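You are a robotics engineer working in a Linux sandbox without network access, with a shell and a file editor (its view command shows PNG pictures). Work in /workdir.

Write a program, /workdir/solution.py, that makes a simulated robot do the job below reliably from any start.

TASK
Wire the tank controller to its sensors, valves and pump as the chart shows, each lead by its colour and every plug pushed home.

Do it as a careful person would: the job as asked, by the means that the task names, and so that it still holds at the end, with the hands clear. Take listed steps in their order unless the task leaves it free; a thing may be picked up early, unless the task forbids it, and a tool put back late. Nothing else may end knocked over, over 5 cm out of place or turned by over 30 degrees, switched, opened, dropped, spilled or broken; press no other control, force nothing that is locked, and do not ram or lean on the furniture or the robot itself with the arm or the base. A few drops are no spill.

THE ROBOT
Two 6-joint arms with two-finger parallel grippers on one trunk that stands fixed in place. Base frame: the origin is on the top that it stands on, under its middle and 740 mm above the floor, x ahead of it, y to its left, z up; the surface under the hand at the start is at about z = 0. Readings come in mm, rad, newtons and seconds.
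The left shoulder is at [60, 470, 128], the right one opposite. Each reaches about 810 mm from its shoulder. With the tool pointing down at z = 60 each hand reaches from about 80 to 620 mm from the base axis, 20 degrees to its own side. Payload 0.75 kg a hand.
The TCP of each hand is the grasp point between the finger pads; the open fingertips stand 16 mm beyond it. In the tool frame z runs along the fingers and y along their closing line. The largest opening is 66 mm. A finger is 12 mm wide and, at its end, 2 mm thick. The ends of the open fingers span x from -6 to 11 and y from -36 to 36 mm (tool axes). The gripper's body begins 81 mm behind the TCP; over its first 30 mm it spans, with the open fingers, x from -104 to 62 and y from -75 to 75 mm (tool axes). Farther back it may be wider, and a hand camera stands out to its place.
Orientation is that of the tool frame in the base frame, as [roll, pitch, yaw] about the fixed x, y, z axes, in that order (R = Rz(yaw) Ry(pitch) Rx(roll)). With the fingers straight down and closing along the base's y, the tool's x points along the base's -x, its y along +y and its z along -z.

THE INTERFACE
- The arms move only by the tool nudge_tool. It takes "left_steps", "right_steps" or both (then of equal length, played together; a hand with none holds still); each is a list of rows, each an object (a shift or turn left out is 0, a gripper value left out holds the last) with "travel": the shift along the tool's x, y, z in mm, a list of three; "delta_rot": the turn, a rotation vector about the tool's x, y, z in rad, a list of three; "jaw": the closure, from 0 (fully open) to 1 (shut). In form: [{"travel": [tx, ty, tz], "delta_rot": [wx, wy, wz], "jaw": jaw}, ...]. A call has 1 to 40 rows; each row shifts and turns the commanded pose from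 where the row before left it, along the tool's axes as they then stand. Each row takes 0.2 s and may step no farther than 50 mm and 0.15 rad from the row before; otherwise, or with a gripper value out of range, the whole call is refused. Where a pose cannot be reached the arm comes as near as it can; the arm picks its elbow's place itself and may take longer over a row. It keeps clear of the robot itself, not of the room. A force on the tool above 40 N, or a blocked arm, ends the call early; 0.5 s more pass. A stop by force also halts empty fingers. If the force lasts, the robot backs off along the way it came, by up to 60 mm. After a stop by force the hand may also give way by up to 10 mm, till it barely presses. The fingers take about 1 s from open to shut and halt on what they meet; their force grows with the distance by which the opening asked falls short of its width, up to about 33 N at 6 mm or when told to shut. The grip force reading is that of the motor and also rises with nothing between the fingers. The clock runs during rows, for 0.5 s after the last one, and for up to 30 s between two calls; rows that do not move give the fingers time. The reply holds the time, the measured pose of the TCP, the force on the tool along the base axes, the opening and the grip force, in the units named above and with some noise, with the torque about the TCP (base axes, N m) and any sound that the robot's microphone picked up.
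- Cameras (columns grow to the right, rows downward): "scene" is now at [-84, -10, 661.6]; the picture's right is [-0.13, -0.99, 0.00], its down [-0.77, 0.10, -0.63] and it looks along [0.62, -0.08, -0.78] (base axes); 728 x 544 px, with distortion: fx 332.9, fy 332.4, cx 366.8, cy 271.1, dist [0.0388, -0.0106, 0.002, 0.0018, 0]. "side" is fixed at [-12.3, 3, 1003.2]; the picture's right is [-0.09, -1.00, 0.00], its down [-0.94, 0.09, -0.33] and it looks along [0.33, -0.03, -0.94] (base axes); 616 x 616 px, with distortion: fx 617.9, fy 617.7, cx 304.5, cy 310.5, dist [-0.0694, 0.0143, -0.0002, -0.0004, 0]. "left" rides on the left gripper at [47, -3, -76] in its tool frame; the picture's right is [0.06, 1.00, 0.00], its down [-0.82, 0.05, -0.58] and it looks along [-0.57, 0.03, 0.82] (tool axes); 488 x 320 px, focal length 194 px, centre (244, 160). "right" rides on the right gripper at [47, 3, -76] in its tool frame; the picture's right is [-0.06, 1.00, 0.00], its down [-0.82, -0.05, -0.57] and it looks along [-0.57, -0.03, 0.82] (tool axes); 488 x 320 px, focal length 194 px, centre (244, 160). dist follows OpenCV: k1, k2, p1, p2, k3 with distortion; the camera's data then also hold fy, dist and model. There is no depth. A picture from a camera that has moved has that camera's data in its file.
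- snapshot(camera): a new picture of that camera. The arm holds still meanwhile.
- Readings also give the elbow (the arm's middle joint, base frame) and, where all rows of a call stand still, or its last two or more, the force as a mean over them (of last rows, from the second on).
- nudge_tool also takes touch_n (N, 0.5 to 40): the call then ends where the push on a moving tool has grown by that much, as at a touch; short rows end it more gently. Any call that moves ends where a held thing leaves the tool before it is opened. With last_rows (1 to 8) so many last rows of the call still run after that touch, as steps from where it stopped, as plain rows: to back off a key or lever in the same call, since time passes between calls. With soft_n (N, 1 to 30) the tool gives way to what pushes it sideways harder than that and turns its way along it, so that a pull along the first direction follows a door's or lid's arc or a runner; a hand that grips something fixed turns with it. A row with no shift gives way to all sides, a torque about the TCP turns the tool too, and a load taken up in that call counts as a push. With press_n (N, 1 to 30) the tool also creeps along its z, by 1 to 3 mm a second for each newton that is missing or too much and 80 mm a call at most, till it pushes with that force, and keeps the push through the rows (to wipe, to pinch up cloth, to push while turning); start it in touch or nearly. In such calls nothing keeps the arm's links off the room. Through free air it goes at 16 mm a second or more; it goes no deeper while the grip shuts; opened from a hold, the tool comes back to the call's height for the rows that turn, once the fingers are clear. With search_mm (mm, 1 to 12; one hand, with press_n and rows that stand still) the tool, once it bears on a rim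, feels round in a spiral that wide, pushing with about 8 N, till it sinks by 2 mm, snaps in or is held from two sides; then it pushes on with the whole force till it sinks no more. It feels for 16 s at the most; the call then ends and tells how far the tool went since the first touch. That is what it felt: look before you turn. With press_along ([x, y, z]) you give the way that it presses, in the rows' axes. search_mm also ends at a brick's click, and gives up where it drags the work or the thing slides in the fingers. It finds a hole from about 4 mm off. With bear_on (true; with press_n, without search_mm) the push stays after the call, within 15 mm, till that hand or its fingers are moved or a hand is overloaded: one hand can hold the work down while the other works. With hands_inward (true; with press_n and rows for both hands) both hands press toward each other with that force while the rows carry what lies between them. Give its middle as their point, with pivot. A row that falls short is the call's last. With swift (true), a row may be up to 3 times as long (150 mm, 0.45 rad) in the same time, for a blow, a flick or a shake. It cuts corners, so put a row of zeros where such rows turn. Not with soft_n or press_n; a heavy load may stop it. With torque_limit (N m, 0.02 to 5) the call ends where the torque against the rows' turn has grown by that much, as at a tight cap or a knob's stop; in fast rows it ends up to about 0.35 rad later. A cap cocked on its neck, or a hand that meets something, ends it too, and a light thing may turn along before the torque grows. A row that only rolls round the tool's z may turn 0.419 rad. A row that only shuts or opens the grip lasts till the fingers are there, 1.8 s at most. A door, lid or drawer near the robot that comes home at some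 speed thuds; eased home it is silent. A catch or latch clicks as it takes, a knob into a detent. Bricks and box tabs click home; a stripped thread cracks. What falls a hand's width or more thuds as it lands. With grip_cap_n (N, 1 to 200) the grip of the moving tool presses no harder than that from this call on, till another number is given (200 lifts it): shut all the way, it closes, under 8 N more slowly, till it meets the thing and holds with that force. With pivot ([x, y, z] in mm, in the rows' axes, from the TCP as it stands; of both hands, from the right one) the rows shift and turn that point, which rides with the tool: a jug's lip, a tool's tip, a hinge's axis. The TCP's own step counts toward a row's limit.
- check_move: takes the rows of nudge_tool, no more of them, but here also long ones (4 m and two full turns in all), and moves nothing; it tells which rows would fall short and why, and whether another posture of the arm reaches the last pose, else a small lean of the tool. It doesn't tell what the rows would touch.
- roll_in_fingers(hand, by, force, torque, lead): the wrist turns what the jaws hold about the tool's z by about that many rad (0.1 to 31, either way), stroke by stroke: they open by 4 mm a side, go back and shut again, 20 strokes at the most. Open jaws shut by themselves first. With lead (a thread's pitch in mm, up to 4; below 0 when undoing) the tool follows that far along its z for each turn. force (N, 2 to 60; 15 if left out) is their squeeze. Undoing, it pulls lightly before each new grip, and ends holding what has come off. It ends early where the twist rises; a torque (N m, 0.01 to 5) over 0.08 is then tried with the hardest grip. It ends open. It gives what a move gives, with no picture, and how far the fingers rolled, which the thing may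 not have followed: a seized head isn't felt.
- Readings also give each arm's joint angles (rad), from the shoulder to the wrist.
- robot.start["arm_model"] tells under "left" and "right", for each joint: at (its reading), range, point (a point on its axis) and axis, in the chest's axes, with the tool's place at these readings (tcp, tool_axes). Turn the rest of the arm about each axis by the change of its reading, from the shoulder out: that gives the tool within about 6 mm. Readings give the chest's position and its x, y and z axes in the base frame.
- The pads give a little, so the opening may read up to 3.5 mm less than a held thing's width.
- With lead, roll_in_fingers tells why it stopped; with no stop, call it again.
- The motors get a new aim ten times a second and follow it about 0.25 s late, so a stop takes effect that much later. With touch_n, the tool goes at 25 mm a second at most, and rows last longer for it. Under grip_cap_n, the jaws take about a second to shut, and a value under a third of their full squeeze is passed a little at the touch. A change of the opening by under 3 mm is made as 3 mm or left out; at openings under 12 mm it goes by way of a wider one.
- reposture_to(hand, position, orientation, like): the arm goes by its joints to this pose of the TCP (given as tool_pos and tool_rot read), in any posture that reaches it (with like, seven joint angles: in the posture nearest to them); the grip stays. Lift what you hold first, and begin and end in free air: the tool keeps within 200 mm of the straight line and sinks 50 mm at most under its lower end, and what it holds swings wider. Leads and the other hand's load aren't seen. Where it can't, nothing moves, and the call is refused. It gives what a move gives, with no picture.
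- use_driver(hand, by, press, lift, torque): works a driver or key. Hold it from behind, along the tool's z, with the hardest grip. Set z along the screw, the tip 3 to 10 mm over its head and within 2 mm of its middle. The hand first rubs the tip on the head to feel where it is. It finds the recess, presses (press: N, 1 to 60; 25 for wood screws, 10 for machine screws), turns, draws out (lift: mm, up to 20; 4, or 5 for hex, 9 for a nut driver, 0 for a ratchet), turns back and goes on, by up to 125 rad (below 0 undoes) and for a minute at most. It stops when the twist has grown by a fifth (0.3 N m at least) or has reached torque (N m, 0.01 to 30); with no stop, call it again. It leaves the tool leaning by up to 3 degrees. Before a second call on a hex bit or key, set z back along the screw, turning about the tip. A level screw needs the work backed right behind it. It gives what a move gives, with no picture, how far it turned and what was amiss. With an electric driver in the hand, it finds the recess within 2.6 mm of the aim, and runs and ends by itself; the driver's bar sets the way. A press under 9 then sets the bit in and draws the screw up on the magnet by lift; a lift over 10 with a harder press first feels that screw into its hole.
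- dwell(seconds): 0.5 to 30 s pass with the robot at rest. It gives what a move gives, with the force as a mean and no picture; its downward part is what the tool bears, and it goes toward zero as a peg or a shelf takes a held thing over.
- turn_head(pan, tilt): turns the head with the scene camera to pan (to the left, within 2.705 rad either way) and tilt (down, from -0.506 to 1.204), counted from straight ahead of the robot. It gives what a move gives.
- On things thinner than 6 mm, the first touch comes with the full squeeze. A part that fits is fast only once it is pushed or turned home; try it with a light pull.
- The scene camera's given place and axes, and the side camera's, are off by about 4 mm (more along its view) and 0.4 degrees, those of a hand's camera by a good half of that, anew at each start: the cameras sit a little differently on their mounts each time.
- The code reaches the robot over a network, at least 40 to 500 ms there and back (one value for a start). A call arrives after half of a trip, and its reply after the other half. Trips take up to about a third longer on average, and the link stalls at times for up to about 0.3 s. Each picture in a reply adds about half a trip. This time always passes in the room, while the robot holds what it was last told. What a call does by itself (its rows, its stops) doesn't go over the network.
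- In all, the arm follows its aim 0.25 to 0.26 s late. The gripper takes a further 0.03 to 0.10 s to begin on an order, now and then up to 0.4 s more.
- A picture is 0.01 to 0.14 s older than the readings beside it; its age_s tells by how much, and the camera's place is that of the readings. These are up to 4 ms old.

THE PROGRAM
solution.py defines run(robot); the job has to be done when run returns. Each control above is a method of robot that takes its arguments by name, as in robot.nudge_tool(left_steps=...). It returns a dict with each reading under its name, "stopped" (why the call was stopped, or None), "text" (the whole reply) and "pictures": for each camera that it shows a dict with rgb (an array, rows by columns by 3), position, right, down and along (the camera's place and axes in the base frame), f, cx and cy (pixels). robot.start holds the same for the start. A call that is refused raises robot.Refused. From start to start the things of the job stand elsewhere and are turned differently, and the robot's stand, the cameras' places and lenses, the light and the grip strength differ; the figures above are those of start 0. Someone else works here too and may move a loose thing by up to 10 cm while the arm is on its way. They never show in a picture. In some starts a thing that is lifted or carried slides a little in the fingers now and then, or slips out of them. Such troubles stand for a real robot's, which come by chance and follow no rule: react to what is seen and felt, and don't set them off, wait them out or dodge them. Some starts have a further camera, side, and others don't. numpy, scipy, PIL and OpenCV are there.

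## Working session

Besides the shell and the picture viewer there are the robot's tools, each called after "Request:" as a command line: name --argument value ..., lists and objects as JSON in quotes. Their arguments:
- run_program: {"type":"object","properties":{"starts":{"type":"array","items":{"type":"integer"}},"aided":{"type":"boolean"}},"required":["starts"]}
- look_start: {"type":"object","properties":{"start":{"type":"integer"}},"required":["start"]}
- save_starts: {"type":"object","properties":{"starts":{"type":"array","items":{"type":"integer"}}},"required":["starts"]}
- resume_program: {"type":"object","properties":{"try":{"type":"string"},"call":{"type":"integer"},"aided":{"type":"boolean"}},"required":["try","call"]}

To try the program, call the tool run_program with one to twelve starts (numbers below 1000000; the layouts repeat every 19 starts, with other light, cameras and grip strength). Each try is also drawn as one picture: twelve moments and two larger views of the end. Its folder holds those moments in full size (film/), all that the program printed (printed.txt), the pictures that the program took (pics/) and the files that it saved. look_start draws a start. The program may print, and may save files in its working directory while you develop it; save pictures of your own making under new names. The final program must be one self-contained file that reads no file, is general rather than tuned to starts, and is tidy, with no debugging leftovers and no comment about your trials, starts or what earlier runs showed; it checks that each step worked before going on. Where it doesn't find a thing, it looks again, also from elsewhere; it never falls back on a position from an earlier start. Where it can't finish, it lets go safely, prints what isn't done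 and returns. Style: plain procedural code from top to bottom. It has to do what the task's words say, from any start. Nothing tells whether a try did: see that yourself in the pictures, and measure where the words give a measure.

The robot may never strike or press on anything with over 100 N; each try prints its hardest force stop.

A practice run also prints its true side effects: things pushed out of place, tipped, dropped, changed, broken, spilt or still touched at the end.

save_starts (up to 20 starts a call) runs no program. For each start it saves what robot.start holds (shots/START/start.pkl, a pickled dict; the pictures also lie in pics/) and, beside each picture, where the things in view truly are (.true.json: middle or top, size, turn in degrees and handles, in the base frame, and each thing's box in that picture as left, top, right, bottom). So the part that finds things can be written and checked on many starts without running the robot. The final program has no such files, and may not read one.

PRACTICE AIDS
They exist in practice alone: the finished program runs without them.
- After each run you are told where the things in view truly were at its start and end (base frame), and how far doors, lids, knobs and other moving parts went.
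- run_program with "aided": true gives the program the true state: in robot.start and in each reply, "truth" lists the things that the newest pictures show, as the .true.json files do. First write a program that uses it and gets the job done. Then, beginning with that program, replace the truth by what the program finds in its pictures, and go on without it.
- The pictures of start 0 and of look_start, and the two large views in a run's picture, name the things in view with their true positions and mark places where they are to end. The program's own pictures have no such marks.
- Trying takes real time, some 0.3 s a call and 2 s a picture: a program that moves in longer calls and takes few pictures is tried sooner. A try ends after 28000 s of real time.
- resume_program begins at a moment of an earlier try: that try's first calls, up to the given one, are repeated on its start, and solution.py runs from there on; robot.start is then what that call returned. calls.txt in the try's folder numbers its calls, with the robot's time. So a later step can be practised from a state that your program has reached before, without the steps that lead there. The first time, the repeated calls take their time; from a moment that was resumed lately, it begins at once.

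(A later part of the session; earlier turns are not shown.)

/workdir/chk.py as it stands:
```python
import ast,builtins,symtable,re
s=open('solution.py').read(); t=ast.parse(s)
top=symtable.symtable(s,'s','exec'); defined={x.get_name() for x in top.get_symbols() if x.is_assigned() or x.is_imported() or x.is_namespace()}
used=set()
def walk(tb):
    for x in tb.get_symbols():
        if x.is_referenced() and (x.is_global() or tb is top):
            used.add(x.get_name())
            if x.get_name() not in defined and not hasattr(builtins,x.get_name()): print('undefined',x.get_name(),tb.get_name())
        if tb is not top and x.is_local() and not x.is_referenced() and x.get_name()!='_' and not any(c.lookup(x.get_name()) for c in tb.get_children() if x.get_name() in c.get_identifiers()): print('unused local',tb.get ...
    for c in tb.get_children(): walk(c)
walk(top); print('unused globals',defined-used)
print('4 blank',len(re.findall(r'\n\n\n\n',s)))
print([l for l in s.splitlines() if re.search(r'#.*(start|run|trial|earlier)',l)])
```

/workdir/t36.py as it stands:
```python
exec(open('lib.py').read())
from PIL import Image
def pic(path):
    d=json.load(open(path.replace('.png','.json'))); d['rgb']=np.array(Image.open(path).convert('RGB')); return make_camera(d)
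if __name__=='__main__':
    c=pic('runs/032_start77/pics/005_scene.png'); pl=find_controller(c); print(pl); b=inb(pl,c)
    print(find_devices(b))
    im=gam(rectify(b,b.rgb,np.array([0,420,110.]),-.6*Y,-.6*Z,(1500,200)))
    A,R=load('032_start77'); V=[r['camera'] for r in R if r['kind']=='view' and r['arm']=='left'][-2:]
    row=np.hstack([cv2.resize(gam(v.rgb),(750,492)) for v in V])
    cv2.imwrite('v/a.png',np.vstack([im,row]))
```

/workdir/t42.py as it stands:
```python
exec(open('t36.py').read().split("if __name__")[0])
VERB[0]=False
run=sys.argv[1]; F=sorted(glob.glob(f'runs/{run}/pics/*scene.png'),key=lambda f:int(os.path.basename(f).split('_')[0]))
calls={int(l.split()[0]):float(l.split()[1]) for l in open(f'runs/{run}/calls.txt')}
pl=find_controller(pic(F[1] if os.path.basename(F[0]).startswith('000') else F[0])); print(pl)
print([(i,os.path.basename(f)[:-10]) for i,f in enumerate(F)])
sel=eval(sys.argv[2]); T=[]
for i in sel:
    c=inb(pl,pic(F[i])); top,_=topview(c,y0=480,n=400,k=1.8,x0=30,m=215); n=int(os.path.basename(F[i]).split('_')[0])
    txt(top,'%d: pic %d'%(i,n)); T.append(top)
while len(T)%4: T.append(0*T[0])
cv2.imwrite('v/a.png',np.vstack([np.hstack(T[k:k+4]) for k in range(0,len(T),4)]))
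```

Request:
run_program --starts '[98,99,100,101,102,103,104,105,106,107,108,113]'

```text
start 98: the program ran to its end; ended at 749 s after 473 calls; force stops 1, the hardest at 43 N; side effects: none; picture: runs/040_start98/film.png
truly, at the start (base frame, mm): blue lead middle [257.0, 50.0, 3.0]; blue plug middle [282.0, 295.0, 7.0], turned 167.0 degrees; blue plug middle [233.0, -196.0, 7.0], turned 167.0 degrees; yellow lead middle [354.0, -207.0, 4.0]; yellow plug middle [271.0, 12.0, 7.0], turned 40.0 degrees; yellow plug middle [348.0, -450.0, 7.0], turned 170.0 degrees; green lead middle [301.0, -52.0, 4.0]; green plug middle [320.0, 193.0, 7.0], turned 169.0 degrees; green plug middle [318.0, -296.0, 7.0], turned -167.0 degrees; red lead middle [305.0, -145.0, 3.0]; red plug middle [329.0, 95.0, 7.0], turned 172.0 degrees; red plug middle [290.0, -382.0, 7.0], turned -168.0 degrees; white lead middle [385.0, -51.0, 4.0]; white plug middle [390.0, 193.0, 7.0], turned -179.0 degrees; white plug middle [403.0, -291.0, 7.0], turned -156.0 degrees; wiring chart middle [630.0, -100.0, 187.0], turned -90.0 degrees
truly, at the end (base frame, mm): blue lead middle [294.0, 108.0, 19.0]; blue plug middle [406.0, 250.0, 40.0], turned -178.0 degrees; blue plug middle [406.0, -24.0, 40.0], turned 82.0 degrees; yellow lead middle [294.0, -9.0, 16.0]; yellow plug middle [406.0, 130.0, 40.0], turned -88.0 degrees; yellow plug middle [406.0, -116.0, 40.0], turned -91.0 degrees; green lead middle [297.0, -121.0, 18.0]; green plug middle [406.0, 22.0, 40.0], turned -90.0 degrees; green plug middle [406.0, -270.0, 40.0], turned -91.0 degrees; red lead middle [302.0, -224.0, 15.0]; red plug middle [406.0, -70.0, 40.0], turned -88.0 degrees; red plug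 middle [405.0, -370.0, 40.0], turned 133.0 degrees; white lead middle [303.0, -313.0, 21.0]; white plug middle [405.0, -162.0, 40.0], turned 87.0 degrees; white plug middle [406.0, -470.0, 40.0], turned 90.0 degrees; tie mounts carton middle [590.0, 583.0, 15.0], turned -86.0 degrees
All leads are wired and pushed home.

start 99: the program ran to its end; ended at 643 s after 362 calls; force stops 0; side effects: none; picture: runs/040_start99/film.png
truly, at the start (base frame, mm): blue lead middle [201.0, -51.0, 3.0]; blue plug middle [218.0, 195.0, 7.0], turned 169.0 degrees; blue plug middle [185.0, -297.0, 7.0], turned 170.0 degrees; yellow lead middle [273.0, -23.0, 3.0]; yellow plug middle [258.0, 223.0, 7.0], turned 177.0 degrees; yellow plug middle [288.0, -269.0, 7.0], turned 177.0 degrees; green lead middle [337.0, 139.0, 4.0]; green plug middle [290.0, 381.0, 7.0], turned -170.0 degrees; green plug middle [382.0, -103.0, 8.0], turned -76.0 degrees; red lead middle [361.0, -23.0, 4.0]; red plug middle [390.0, 220.0, 7.0], turned 171.0 degrees; red plug middle [331.0, -266.0, 7.0], turned 157.0 degrees; white lead middle [357.0, 19.0, 3.0]; white plug middle [346.0, 265.0, 7.0], turned 180.0 degrees; white plug middle [375.0, -226.0, 7.0], turned 174.0 degrees; wiring chart middle [633.0, 23.0, 187.0], turned -91.0 degrees
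truly, at the end (base frame, mm): blue lead middle [294.0, 209.0, 19.0]; blue plug middle [406.0, 350.0, 40.0], turned 153.0 degrees; blue plug middle [406.0, 76.0, 40.0], turned 75.0 degrees; yellow lead middle [290.0, 103.0, 18.0]; yellow plug middle [406.0, 230.0, 40.0], turned -83.0 degrees; yellow plug middle [406.0, -16.0, 40.0], turned -5.0 degrees; green lead middle [298.0, -28.0, 17.0]; green plug middle [406.0, 122.0, 40.0], turned -85.0 degrees; green plug middle [406.0, -170.0, 40.0], turned -84.0 degrees; red lead middle [311.0, -129.0, 17.0]; red plug middle [406.0, 30.0, 40.0], turned -89.0 degrees; red plug middle [406.0, -270.0, 40.0], turned -168.0 degrees; white lead middle [303.0, -216.0, 15.0]; white plug middle [405.0, -62.0, 39.0], turned -77.0 degrees; white plug middle [405.0, -370.0, 39.0], turned 170.0 degrees; rail stops carton middle [590.0, -636.0, 23.0], turned -87.0 degrees
All leads are wired and pushed home.

start 100: the program ran to its end; ended at 646 s after 348 calls; force stops 0; side effects: none; picture: runs/040_start100/film.png
truly, at the start (base frame, mm): blue lead middle [188.0, -4.0, 3.0]; blue plug middle [154.0, 240.0, 7.0], turned -179.0 degrees; blue plug middle [222.0, -248.0, 7.0], turned -178.0 degrees; yellow lead middle [279.0, -11.0, 3.0]; yellow plug middle [271.0, 236.0, 7.0], turned 175.0 degrees; yellow plug middle [286.0, -257.0, 7.0], turned 175.0 degrees; green lead middle [370.0, 157.0, 3.0]; green plug middle [365.0, 404.0, 7.0], turned 173.0 degrees; green plug middle [349.0, -88.0, 7.0], turned 150.0 degrees; red lead middle [325.0, 5.0, 3.0]; red plug middle [325.0, 252.0, 7.0], turned 168.0 degrees; red plug middle [324.0, -241.0, 7.0], turned 174.0 degrees; white lead middle [393.0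, 27.0, 3.0]; white plug middle [398.0, 274.0, 7.0], turned 167.0 degrees; white plug middle [389.0, -220.0, 7.0], turned 165.0 degrees; wiring chart middle [631.0, 30.0, 187.0], turned -90.0 degrees
truly, at the end (base frame, mm): blue lead middle [294.0, 210.0, 19.0]; blue plug middle [405.0, 350.0, 40.0], turned 113.0 degrees; blue plug middle [406.0, 76.0, 40.0], turned 76.0 degrees; yellow lead middle [290.0, 102.0, 18.0]; yellow plug middle [406.0, 230.0, 40.0], turned 97.0 degrees; yellow plug middle [406.0, -16.0, 40.0], turned 78.0 degrees; green lead middle [300.0, -22.0, 19.0]; green plug middle [406.0, 122.0, 40.0], turned 90.0 degrees; green plug middle [406.0, -170.0, 40.0], turned 90.0 degrees; red lead middle [300.0, -116.0, 17.0]; red plug middle [406.0, 30.0, 40.0], turned -88.0 degrees; red plug middle [406.0, -270.0, 40.0], turned 128.0 degrees; white lead middle [303.0, -223.0, 15.0]; white plug middle [405.0, -62.0, 39.0], turned -24.0 degrees; white plug middle [405.0, -370.0, 39.0], turned 161.0 degrees; rail stops carton middle [590.0, -636.0, 23.0], turned -87.0 degrees
All leads are wired and pushed home.

start 101: the program ran to its end; ended at 527 s after 359 calls; force stops 0; side effects: none; picture: runs/040_start101/film.png
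truly, at the start (base frame, mm): blue lead middle [292.0, 191.0, 6.0]; blue plug middle [246.0, 434.0, 7.0], turned -168.0 degrees; blue plug middle [354.0, -47.0, 7.0], turned 16.0 degrees; yellow lead middle [166.0, 15.0, 3.0]; yellow plug middle [132.0, 260.0, 7.0], turned -178.0 degrees; yellow plug middle [201.0, -229.0, 7.0], turned -178.0 degrees; green lead middle [271.0, 35.0, 7.0]; green plug middle [354.0, 258.0, 9.0], turned 157.0 degrees; green plug middle [251.0, -209.0, 7.0], turned -4.0 degrees; red lead middle [312.0, -53.0, 4.0]; red plug middle [300.0, 192.0, 7.0], turned -172.0 degrees; red plug middle [324.0, -298.0, 7.0], turned -178.0 degrees; white lead middle [323.0, 124.0, 4.0]; white plug middle [322.0, 370.0, 7.0], turned 0.0 degrees; white plug middle [313.0, -123.0, 7.0], turned 178.0 degrees; wiring chart middle [585.0, 20.0, 187.0], turned -90.0 degrees
truly, at the end (base frame, mm): blue lead middle [269.0, 177.0, 17.0]; blue plug middle [356.0, 350.0, 40.0], turned 89.0 degrees; blue plug middle [356.0, 76.0, 40.0], turned 140.0 degrees; yellow lead middle [240.0, 103.0, 16.0]; yellow plug middle [356.0, 230.0, 39.0], turned 44.0 degrees; yellow plug middle [355.0, -16.0, 39.0], turned -115.0 degrees; green lead middle [262.0, -44.0, 18.0]; green plug middle [355.0, 122.0, 40.0], turned 91.0 degrees; green plug middle [356.0, -170.0, 40.0], turned 92.0 degrees; red lead middle [266.0, -104.0, 15.0]; red plug middle [356.0, 30.0, 40.0], turned -134.0 degrees; red plug middle [356.0, -270.0, 40.0], turned 90.0 degrees; white lead middle [254.0, -215.0, 15.0]; white plug middle [355.0, -62.0, 39.0], turned 30.0 degrees; white plug middle [355.0, -370.0, 40.0], turned 122.0 degrees; rail stops carton middle [540.0, -636.0, 23.0], turned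 -87.0 degrees
All leads are wired and pushed home.

start 102: the program ran to its end; ended at 663 s after 364 calls; force stops 0; side effects: none; picture: runs/040_start102/film.png
truly, at the start (base frame, mm): blue lead middle [195.0, -66.0, 3.0]; blue plug middle [230.0, 178.0, 7.0], turned 165.0 degrees; blue plug middle [161.0, -310.0, 7.0], turned 166.0 degrees; yellow lead middle [259.0, -154.0, 3.0]; yellow plug middle [278.0, 92.0, 7.0], turned 169.0 degrees; yellow plug middle [241.0, -400.0, 7.0], turned 169.0 degrees; green lead middle [297.0, -54.0, 3.0]; green plug middle [296.0, 193.0, 7.0], turned 175.0 degrees; green plug middle [298.0, -301.0, 7.0], turned 172.0 degrees; red lead middle [342.0, -212.0, 3.0]; red plug middle [335.0, 35.0, 7.0], turned 170.0 degrees; red plug middle [350.0, -458.0, 7.0], turned 176.0 degrees; white lead middle [371.0, 25.0, 3.0]; white plug middle [384.0, 272.0, 7.0], turned 172.0 degrees; white plug middle [358.0, -221.0, 7.0], turned 169.0 degrees; wiring chart middle [634.0, -44.0, 187.0], turned -90.0 degrees
truly, at the end (base frame, mm): blue lead middle [294.0, 110.0, 18.0]; blue plug middle [406.0, 250.0, 40.0], turned 93.0 degrees; blue plug middle [406.0, -24.0, 40.0], turned -88.0 degrees; yellow lead middle [289.0, 1.0, 17.0]; yellow plug middle [406.0, 130.0, 40.0], turned 89.0 degrees; yellow plug middle [406.0, -116.0, 40.0], turned -106.0 degrees; green lead middle [297.0, -126.0, 18.0]; green plug middle [406.0, 22.0, 40.0], turned -89.0 degrees; green plug middle [405.0, -270.0, 40.0], turned -90.0 degrees; red lead middle [301.0, -226.0, 16.0]; red plug middle [406.0, -70.0, 40.0], turned -88.0 degrees; red plug middle [406.0, -370.0, 40.0], turned 92.0 degrees; white lead middle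 [307.0, -307.0, 22.0]; white plug middle [406.0, -162.0, 40.0], turned -88.0 degrees; white plug middle [406.0, -470.0, 40.0], turned -105.0 degrees; tie mounts carton middle [590.0, 583.0, 15.0], turned -86.0 degrees
All leads are wired and pushed home.

start 103: the program ran to its end; ended at 670 s after 430 calls; force stops 0; side effects: none; picture: runs/040_start103/film.png
truly, at the start (base frame, mm): blue lead middle [140.0, -34.0, 3.0]; blue plug middle [176.0, 210.0, 7.0], turned 165.0 degrees; blue plug middle [104.0, -278.0, 7.0], turned 165.0 degrees; yellow lead middle [274.0, -245.0, 4.0]; yellow plug middle [197.0, -14.0, 7.0], turned -4.0 degrees; yellow plug middle [324.0, -482.0, 7.0], turned 26.0 degrees; green lead middle [230.0, -23.0, 3.0]; green plug middle [225.0, 223.0, 7.0], turned 178.0 degrees; green plug middle [238.0, -269.0, 7.0], turned -178.0 degrees; red lead middle [272.0, -132.0, 3.0]; red plug middle [272.0, 113.0, 7.0], turned -1.0 degrees; red plug middle [260.0, -377.0, 7.0], turned -174.0 degrees; white lead middle [335.0, -13.0, 3.0]; white plug middle [345.0, 234.0, 7.0], turned 172.0 degrees; white plug middle [326.0, -260.0, 7.0], turned 170.0 degrees; wiring chart middle [583.0, -83.0, 187.0], turned -89.0 degrees
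truly, at the end (base frame, mm): blue lead middle [244.0, 110.0, 18.0]; blue plug middle [356.0, 250.0, 40.0], turned 69.0 degrees; blue plug middle [356.0, -24.0, 40.0], turned -85.0 degrees; yellow lead middle [255.0, -20.0, 17.0]; yellow plug middle [356.0, 130.0, 40.0], turned 90.0 degrees; yellow plug middle [356.0, -116.0, 40.0], turned 91.0 degrees; green lead middle [249.0, -128.0, 18.0]; green plug middle [356.0, 22.0, 40.0], turned 124.0 degrees; green plug middle [356.0, -270.0, 40.0], turned 104.0 degrees; red lead middle [251.0, -216.0, 16.0]; red plug middle [356.0, -70.0, 40.0], turned -89.0 degrees; red plug middle [356.0, -370.0, 40.0], turned -89.0 degrees; white lead middle [265.0, -295.0, 21.0]; white plug middle [355.0, -162.0, 39.0], turned -30.0 degrees; white plug middle [356.0, -470.0, 40.0], turned 90.0 degrees; tie mounts carton middle [540.0, 583.0, 15.0], turned -86.0 degrees
All leads are wired and pushed home.

start 104: the program ran to its end; ended at 1100 s after 690 calls; force stops 5, the hardest at 50 N; side effects: none; picture: runs/040_start104/film.png
truly, at the start (base frame, mm): blue lead middle [144.0, 32.0, 3.0]; blue plug middle [145.0, 279.0, 7.0], turned 173.0 degrees; blue plug middle [143.0, -215.0, 7.0], turned 173.0 degrees; yellow lead middle [217.0, -52.0, 5.0]; yellow plug middle [287.0, 178.0, 8.0], turned 147.0 degrees; yellow plug middle [202.0, -297.0, 8.0], turned -4.0 degrees; green lead middle [231.0, 191.0, 4.0]; green plug middle [238.0, 437.0, 8.0], turned 2.0 degrees; green plug middle [219.0, -54.0, 8.0], turned 177.0 degrees; red lead middle [223.0, 89.0, 4.0]; red plug middle [215.0, 335.0, 8.0], turned 176.0 degrees; red plug middle [248.0, -155.0, 8.0], turned 6.0 degrees; white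 lead middle [313.0, 147.0, 3.0]; white plug middle [316.0, 394.0, 7.0], turned 174.0 degrees; white plug middle [309.0, -99.0, 7.0], turned 171.0 degrees; wiring chart middle [585.0, 70.0, 187.0], turned -90.0 degrees
truly, at the end (base frame, mm): blue lead middle [244.0, 261.0, 17.0]; blue plug middle [356.0, 400.0, 40.0], turned 55.0 degrees; blue plug middle [356.0, 126.0, 40.0], turned -92.0 degrees; yellow lead middle [284.0, 155.0, 24.0]; yellow plug middle [356.0, 280.0, 40.0], turned 86.0 degrees; yellow plug middle [355.0, 35.0, 40.0], turned 95.0 degrees; green lead middle [292.0, 30.0, 26.0]; green plug middle [356.0, -120.0, 40.0], turned 90.0 degrees; green plug middle [355.0, 171.0, 40.0], turned 94.0 degrees; red lead middle [309.0, -32.0, 34.0]; red plug middle [356.0, -220.0, 40.0], turned 90.0 degrees; red plug middle [355.0, 79.0, 40.0], turned -88.0 degrees; white lead middle [298.0, -118.0, 23.0]; white plug middle [355.0, -11.0, 39.0], turned -86.0 degrees; white plug middle [355.0, -319.0, 40.0], turned -137.0 degrees; rail stops carton middle [540.0, -586.0, 23.0], turned -87.0 degrees
All leads are wired and pushed home.

start 105: the program ran to its end; ended at 953 s after 539 calls; force stops 0; side effects: none; picture: runs/040_start105/film.png
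truly, at the start (base frame, mm): blue lead middle [246.0, 302.0, 3.0]; blue plug middle [215.0, 547.0, 7.0], turned 179.0 degrees; blue plug middle [249.0, 56.0, 7.0], turned 162.0 degrees; yellow lead middle [151.0, 39.0, 3.0]; yellow plug middle [168.0, 285.0, 7.0], turned 170.0 degrees; yellow plug middle [134.0, -208.0, 7.0], turned 170.0 degrees; green lead middle [293.0, 216.0, 3.0]; green plug middle [295.0, 462.0, 7.0], turned 172.0 degrees; green plug middle [290.0, -31.0, 7.0], turned 169.0 degrees; red lead middle [224.0, 70.0, 3.0]; red plug middle [221.0, 317.0, 7.0], turned 166.0 degrees; red plug middle [227.0, -176.0, 7.0], turned 175.0 degrees; white lead middle [272.0, 86.0, 3.0]; white plug middle [261.0, 333.0, 7.0], turned 178.0 degrees; white plug middle [283.0, -160.0, 7.0], turned 173.0 degrees; rail stops carton middle [490.0, -536.0, 23.0], turned -87.0 degrees
truly, at the end (base frame, mm): blue lead middle [232.0, 266.0, 26.0]; blue plug middle [306.0, 450.0, 40.0], turned -88.0 degrees; blue plug middle [306.0, 176.0, 40.0], turned -90.0 degrees; yellow lead middle [189.0, 203.0, 19.0]; yellow plug middle [306.0, 330.0, 40.0], turned -91.0 degrees; yellow plug middle [305.0, 84.0, 41.0], turned -82.0 degrees; green lead middle [217.0, 51.0, 22.0]; green plug middle [306.0, 222.0, 40.0], turned 51.0 degrees; green plug middle [306.0, -70.0, 40.0], turned 92.0 degrees; red lead middle [202.0, -15.0, 15.0]; red plug middle [306.0, 130.0, 40.0], turned -100.0 degrees; red plug middle [306.0, -170.0, 40.0], turned -120.0 degrees; white lead middle [202.0, -122.0, 16.0]; white plug middle [305.0, 38.0, 39.0], turned -5.0 degrees; white plug middle [306.0, -270.0, 40.0], turned 94.0 degrees; rail stops carton middle [490.0, -536.0, 23.0],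 turned -87.0 degrees
All leads are wired and pushed home.

start 106: the program ran to its end; ended at 491 s after 341 calls; force stops 0; side effects: none; picture: runs/040_start106/film.png
truly, at the start (base frame, mm): blue lead middle [151.0, -14.0, 3.0]; blue plug middle [135.0, 233.0, 7.0], turned 177.0 degrees; blue plug middle [167.0, -260.0, 7.0], turned 177.0 degrees; yellow lead middle [211.0, -148.0, 3.0]; yellow plug middle [211.0, 99.0, 7.0], turned 174.0 degrees; yellow plug middle [212.0, -395.0, 7.0], turned 174.0 degrees; green lead middle [255.0, 97.0, 3.0]; green plug middle [257.0, 344.0, 7.0], turned 165.0 degrees; green plug middle [250.0, -150.0, 7.0], turned 158.0 degrees; red lead middle [309.0, -92.0, 3.0]; red plug middle [350.0, 144.0, 7.0], turned 174.0 degrees; red plug middle [293.0, -325.0, 7.0], turned -167.0 degrees; white lead middle [336.0, 3.0, 28.0]; white plug middle [469.0, 63.0, 85.0], turned 59.0 degrees; white plug middle [327.0, -214.0, 7.0], turned 3.0 degrees; wiring chart middle [584.0, -30.0, 187.0], turned -90.0 degrees
truly, at the end (base frame, mm): blue lead middle [244.0, 159.0, 18.0]; blue plug middle [356.0, 300.0, 40.0], turned -86.0 degrees; blue plug middle [356.0, 26.0, 40.0], turned -176.0 degrees; yellow lead middle [240.0, 52.0, 18.0]; yellow plug middle [356.0, 180.0, 40.0], turned -86.0 degrees; yellow plug middle [356.0, -66.0, 40.0], turned 90.0 degrees; green lead middle [248.0, -79.0, 17.0]; green plug middle [356.0, 72.0, 40.0], turned -79.0 degrees; green plug middle [356.0, -220.0, 40.0], turned -98.0 degrees; red lead middle [259.0, -182.0, 15.0]; red plug middle [355.0, -20.0, 39.0], turned 36.0 degrees; red plug middle [355.0, -320.0, 40.0], turned 121.0 degrees; white lead middle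 [253.0, -262.0, 18.0]; white plug middle [356.0, -112.0, 40.0], turned -24.0 degrees; white plug middle [356.0, -420.0, 40.0], turned -126.0 degrees; tie mounts carton middle [540.0, 633.0, 15.0], turned -86.0 degrees
All leads are wired and pushed home.

start 107: the program ran to its end; ended at 571 s after 375 calls; force stops 0; side effects: none; picture: runs/040_start107/film.png
truly, at the start (base frame, mm): blue lead middle [187.0, 25.0, 3.0]; blue plug middle [198.0, 272.0, 7.0], turned 171.0 degrees; blue plug middle [177.0, -221.0, 7.0], turned 171.0 degrees; yellow lead middle [372.0, -119.0, 5.0]; yellow plug middle [404.0, 124.0, 8.0], turned -11.0 degrees; yellow plug middle [349.0, -364.0, 8.0], turned 175.0 degrees; green lead middle [380.0, -48.0, 4.0]; green plug middle [391.0, 197.0, 8.0], turned -177.0 degrees; green plug middle [380.0, -291.0, 8.0], turned 10.0 degrees; red lead middle [288.0, 46.0, 3.0]; red plug middle [266.0, 292.0, 7.0], turned 173.0 degrees; red plug middle [309.0, -200.0, 7.0], turned 179.0 degrees; white lead middle [341.0, 98.0, 3.0]; white plug middle [338.0, 344.0, 7.0], turned 175.0 degrees; white plug middle [343.0, -149.0, 8.0], turned -1.0 degrees; wiring chart middle [633.0, -47.0, 187.0], turned -90.0 degrees
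truly, at the end (base frame, mm): blue lead middle [295.0, 210.0, 17.0]; blue plug middle [406.0, 350.0, 40.0], turned -80.0 degrees; blue plug middle [406.0, 76.0, 39.0], turned 153.0 degrees; yellow lead middle [349.0, 54.0, 20.0]; yellow plug middle [406.0, 229.0, 40.0], turned -84.0 degrees; yellow plug middle [406.0, -16.0, 40.0], turned -90.0 degrees; green lead middle [357.0, 11.0, 16.0]; green plug middle [405.0, 122.0, 40.0], turned -90.0 degrees; green plug middle [406.0, -170.0, 40.0], turned 91.0 degrees; red lead middle [300.0, -123.0, 18.0]; red plug middle [406.0, 30.0, 40.0], turned -102.0 degrees; red plug middle [405.0, -270.0, 40.0], turned -15.0 degrees; white lead middle [302.0, -221.0, 18.0]; white plug middle [406.0, -62.0, 40.0], turned -90.0 degrees; white plug middle [406.0, -370.0, 40.0], turned 92.0 degrees; rail stops carton middle [590.0, -636.0, 23.0], turned -87.0 degrees
All leads are wired and pushed home.

start 108: the program ran to its end; ended at 572 s after 359 calls; force stops 0; side effects: none; picture: runs/040_start108/film.png
truly, at the start (base frame, mm): blue lead middle [226.0, 139.0, 3.0]; blue plug middle [227.0, 385.0, 7.0], turned 172.0 degrees; blue plug middle [220.0, -106.0, 7.0], turned -176.0 degrees; yellow lead middle [233.0, -62.0, 4.0]; yellow plug middle [192.0, 182.0, 7.0], turned -10.0 degrees; yellow plug middle [270.0, -306.0, 7.0], turned -179.0 degrees; green lead middle [288.0, 45.0, 4.0]; green plug middle [278.0, 291.0, 7.0], turned 1.0 degrees; green plug middle [292.0, -202.0, 7.0], turned -178.0 degrees; red lead middle [277.0, 48.0, 4.0]; red plug middle [330.0, 286.0, 7.0], turned 173.0 degrees; red plug middle [217.0, -190.0, 7.0], turned -146.0 degrees; white lead middle [382.0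, 116.0, 3.0]; white plug middle [385.0, 363.0, 7.0], turned 174.0 degrees; white plug middle [378.0, -131.0, 7.0], turned 171.0 degrees; wiring chart middle [635.0, 20.0, 187.0], turned -90.0 degrees
truly, at the end (base frame, mm): blue lead middle [294.0, 209.0, 19.0]; blue plug middle [406.0, 350.0, 40.0], turned -86.0 degrees; blue plug middle [405.0, 76.0, 39.0], turned -125.0 degrees; yellow lead middle [290.0, 111.0, 20.0]; yellow plug middle [406.0, 230.0, 40.0], turned -90.0 degrees; yellow plug middle [406.0, -16.0, 40.0], turned -87.0 degrees; green lead middle [342.0, -10.0, 17.0]; green plug middle [406.0, 122.0, 40.0], turned -87.0 degrees; green plug middle [405.0, -170.0, 40.0], turned -89.0 degrees; red lead middle [304.0, -134.0, 17.0]; red plug middle [406.0, 30.0, 40.0], turned 5.0 degrees; red plug middle [406.0, -270.0, 40.0], turned 96.0 degrees; white lead middle [302.0, -218.0, 16.0]; white plug middle [406.0, -62.0, 39.0], turned -85.0 degrees; white plug middle [405.0, -370.0, 40.0], turned 112.0 degrees; rail stops carton middle [590.0, -636.0, 23.0], turned -87.0 degrees
All leads are wired and pushed home.

start 113: the program ran to its end; ended at 652 s after 396 calls; force stops 0; side effects: none; picture: runs/040_start113/film.png
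truly, at the start (base frame, mm): blue lead middle [244.0, 120.0, 3.0]; blue plug middle [259.0, 366.0, 7.0], turned 173.0 degrees; blue plug middle [230.0, -126.0, 7.0], turned 179.0 degrees; yellow lead middle [242.0, -35.0, 4.0]; yellow plug middle [195.0, 207.0, 7.0], turned 17.0 degrees; yellow plug middle [291.0, -276.0, 7.0], turned -172.0 degrees; green lead middle [309.0, 50.0, 3.0]; green plug middle [326.0, 296.0, 7.0], turned 171.0 degrees; green plug middle [292.0, -196.0, 7.0], turned 168.0 degrees; red lead middle [344.0, -47.0, 5.0]; red plug middle [349.0, 199.0, 7.0], turned 3.0 degrees; red plug middle [334.0, -293.0, 7.0], turned -178.0 degrees; white lead middle [356.0, 121.0, 3.0]; white plug middle [352.0, 367.0, 7.0], turned 174.0 degrees; white plug middle [357.0, -126.0, 7.0], turned 159.0 degrees; wiring chart middle [635.0, 20.0, 187.0], turned -90.0 degrees
truly, at the end (base frame, mm): blue lead middle [294.0, 209.0, 20.0]; blue plug middle [406.0, 350.0, 40.0], turned 89.0 degrees; blue plug middle [406.0, 76.0, 40.0], turned -43.0 degrees; yellow lead middle [289.0, 103.0, 18.0]; yellow plug middle [406.0, 230.0, 40.0], turned -89.0 degrees; yellow plug middle [406.0, -16.0, 40.0], turned -91.0 degrees; green lead middle [358.0, -3.0, 29.0]; green plug middle [406.0, -170.0, 40.0], turned -77.0 degrees; green plug middle [406.0, 122.0, 41.0], turned 122.0 degrees; red lead middle [301.0, -123.0, 14.0]; red plug middle [406.0, 30.0, 40.0], turned -89.0 degrees; red plug middle [405.0, -270.0, 40.0], turned -157.0 degrees; white lead middle [307.0, -209.0, 18.0]; white plug middle [405.0, -62.0, 39.0], turned -83.0 degrees; white plug middle [405.0, -370.0, 39.0], turned 103.0 degrees; rail stops carton middle [590.0, -636.0, 23.0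], turned -87.0 degrees
All leads are wired and pushed home.
```

View /workdir/runs/040_start104/film.png

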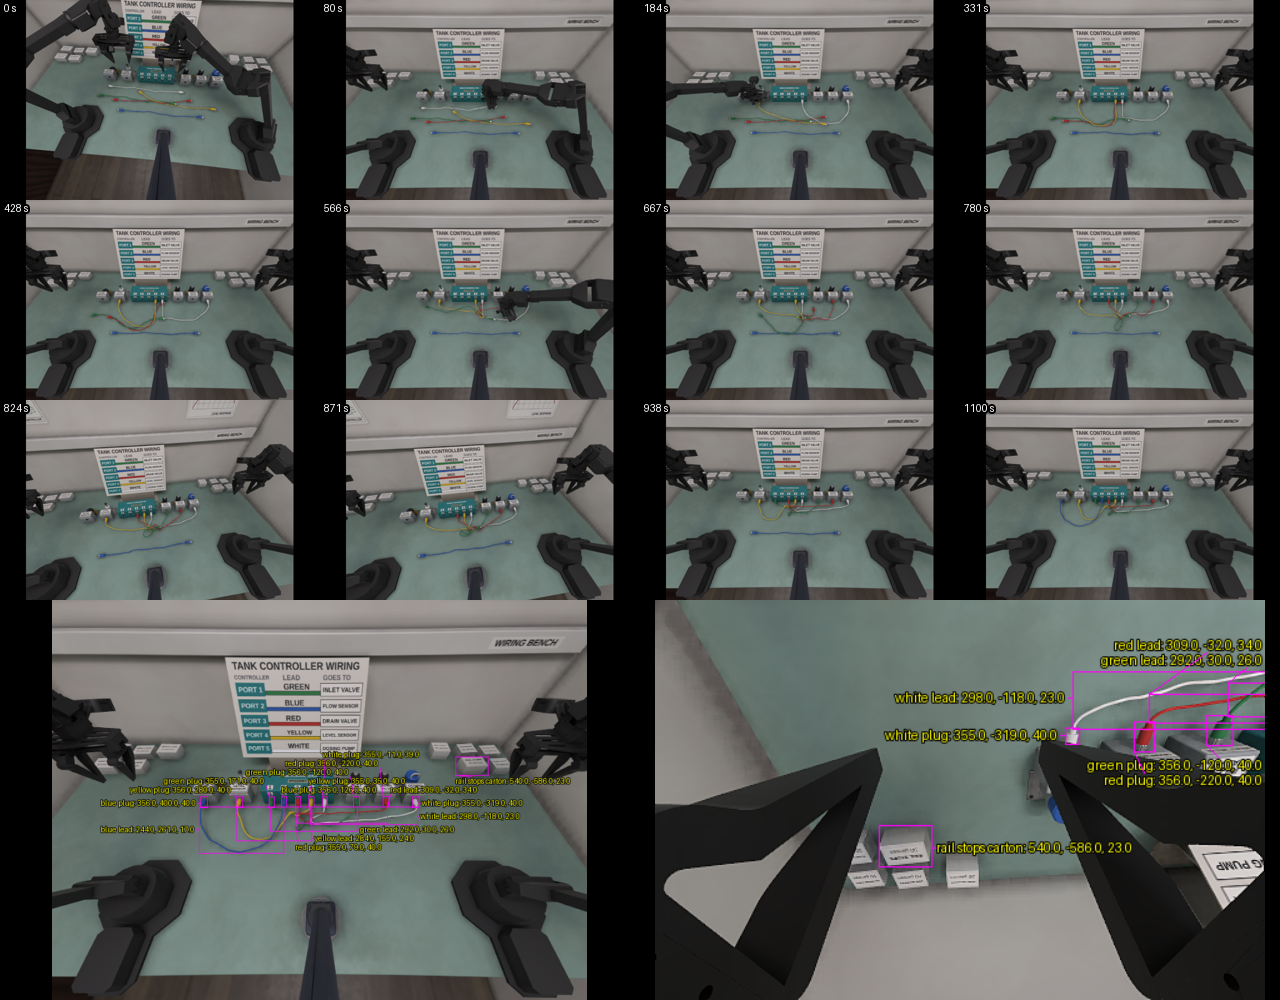

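```bash
cd /workdir; sed -i 's/y0=480,n=400,k=1.8,x0=30,m=215/y0=440,n=400,k=2.2,x0=40,m=150/' t42.py; n=$(ls runs/040_start104/pics/*scene.png | wc -l); python3 t42.py 040_start104 "range(3,$n)" | cut -c1-100; for s in 98 99 100 101 102 103 104 105 106 107 108 113; do echo -n "$s:$(ls runs/040_start$s/pics/*scene.png | wc -l) "; done
```

```text
[364.  82.   0.]
[(0, '000'), (1, '005'), (2, '049'), (3, '050'), (4, '051'), (5, '095'), (6, '123'), (7, '124'), (8,
98:25 99:19 100:18 101:20 102:20 103:21 104:44 105:28 106:18 107:22 108:20 113:21 
```

View /workdir/v/a.png

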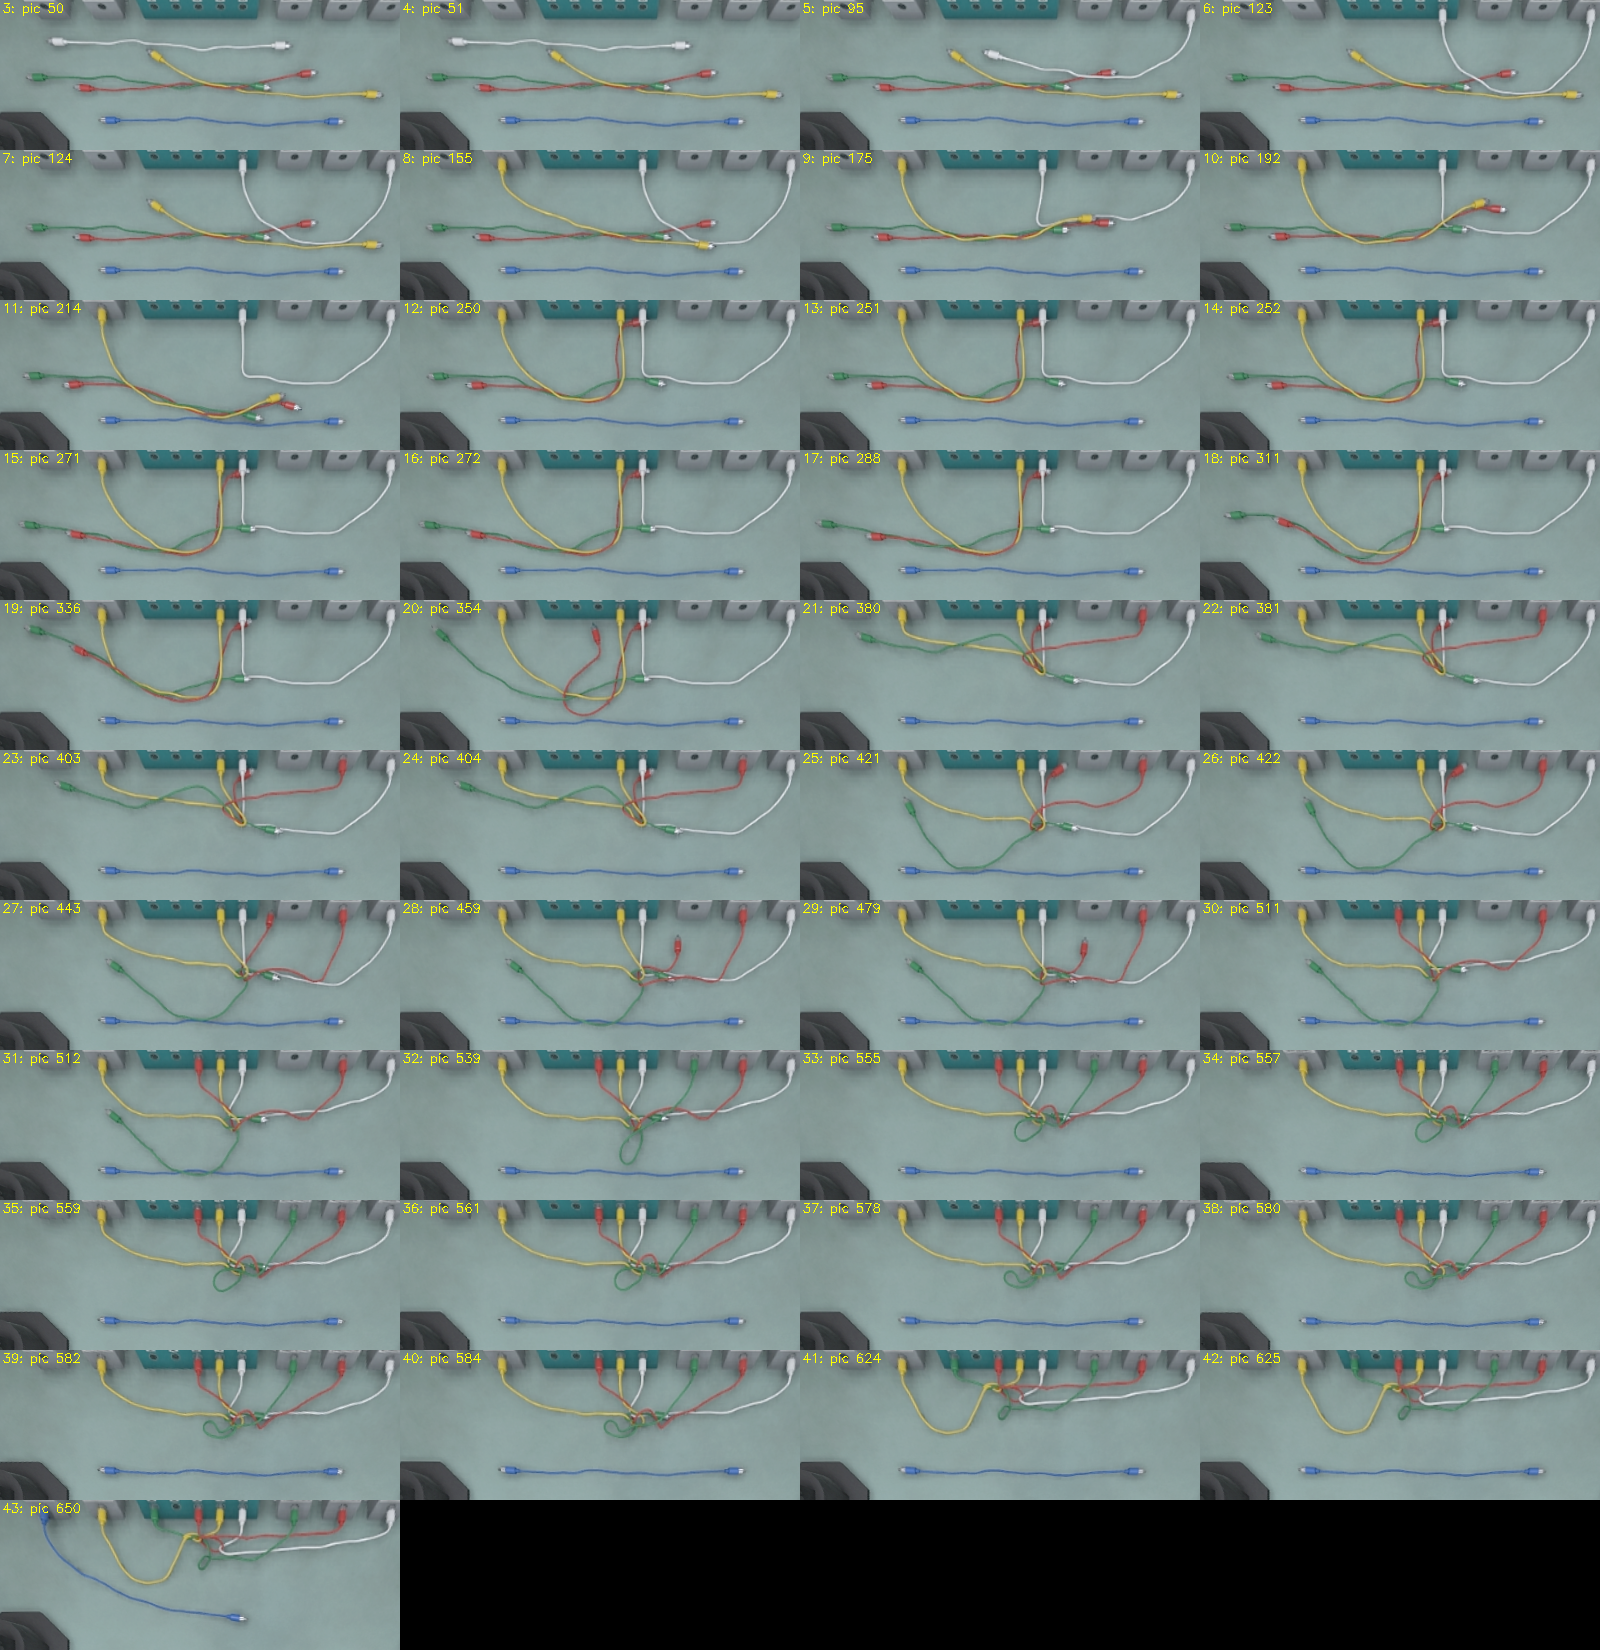

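```bash
cd /workdir && cmp solution.py final_039.py && python3 chk.py | grep -v "unused local"; grep -n "DBG\|pickle\|open(\|truth\|time\.sleep" solution.py; grep -n "print(" solution.py
```

```text
unused globals {'run'}
4 blank 0
[]
1773:        print("Not done: the wiring was broken off, as", trouble)
1782:                print("Not done: the", wire.colour, "lead is not home in", name)
1784:        print("All leads are wired and pushed home.")
```

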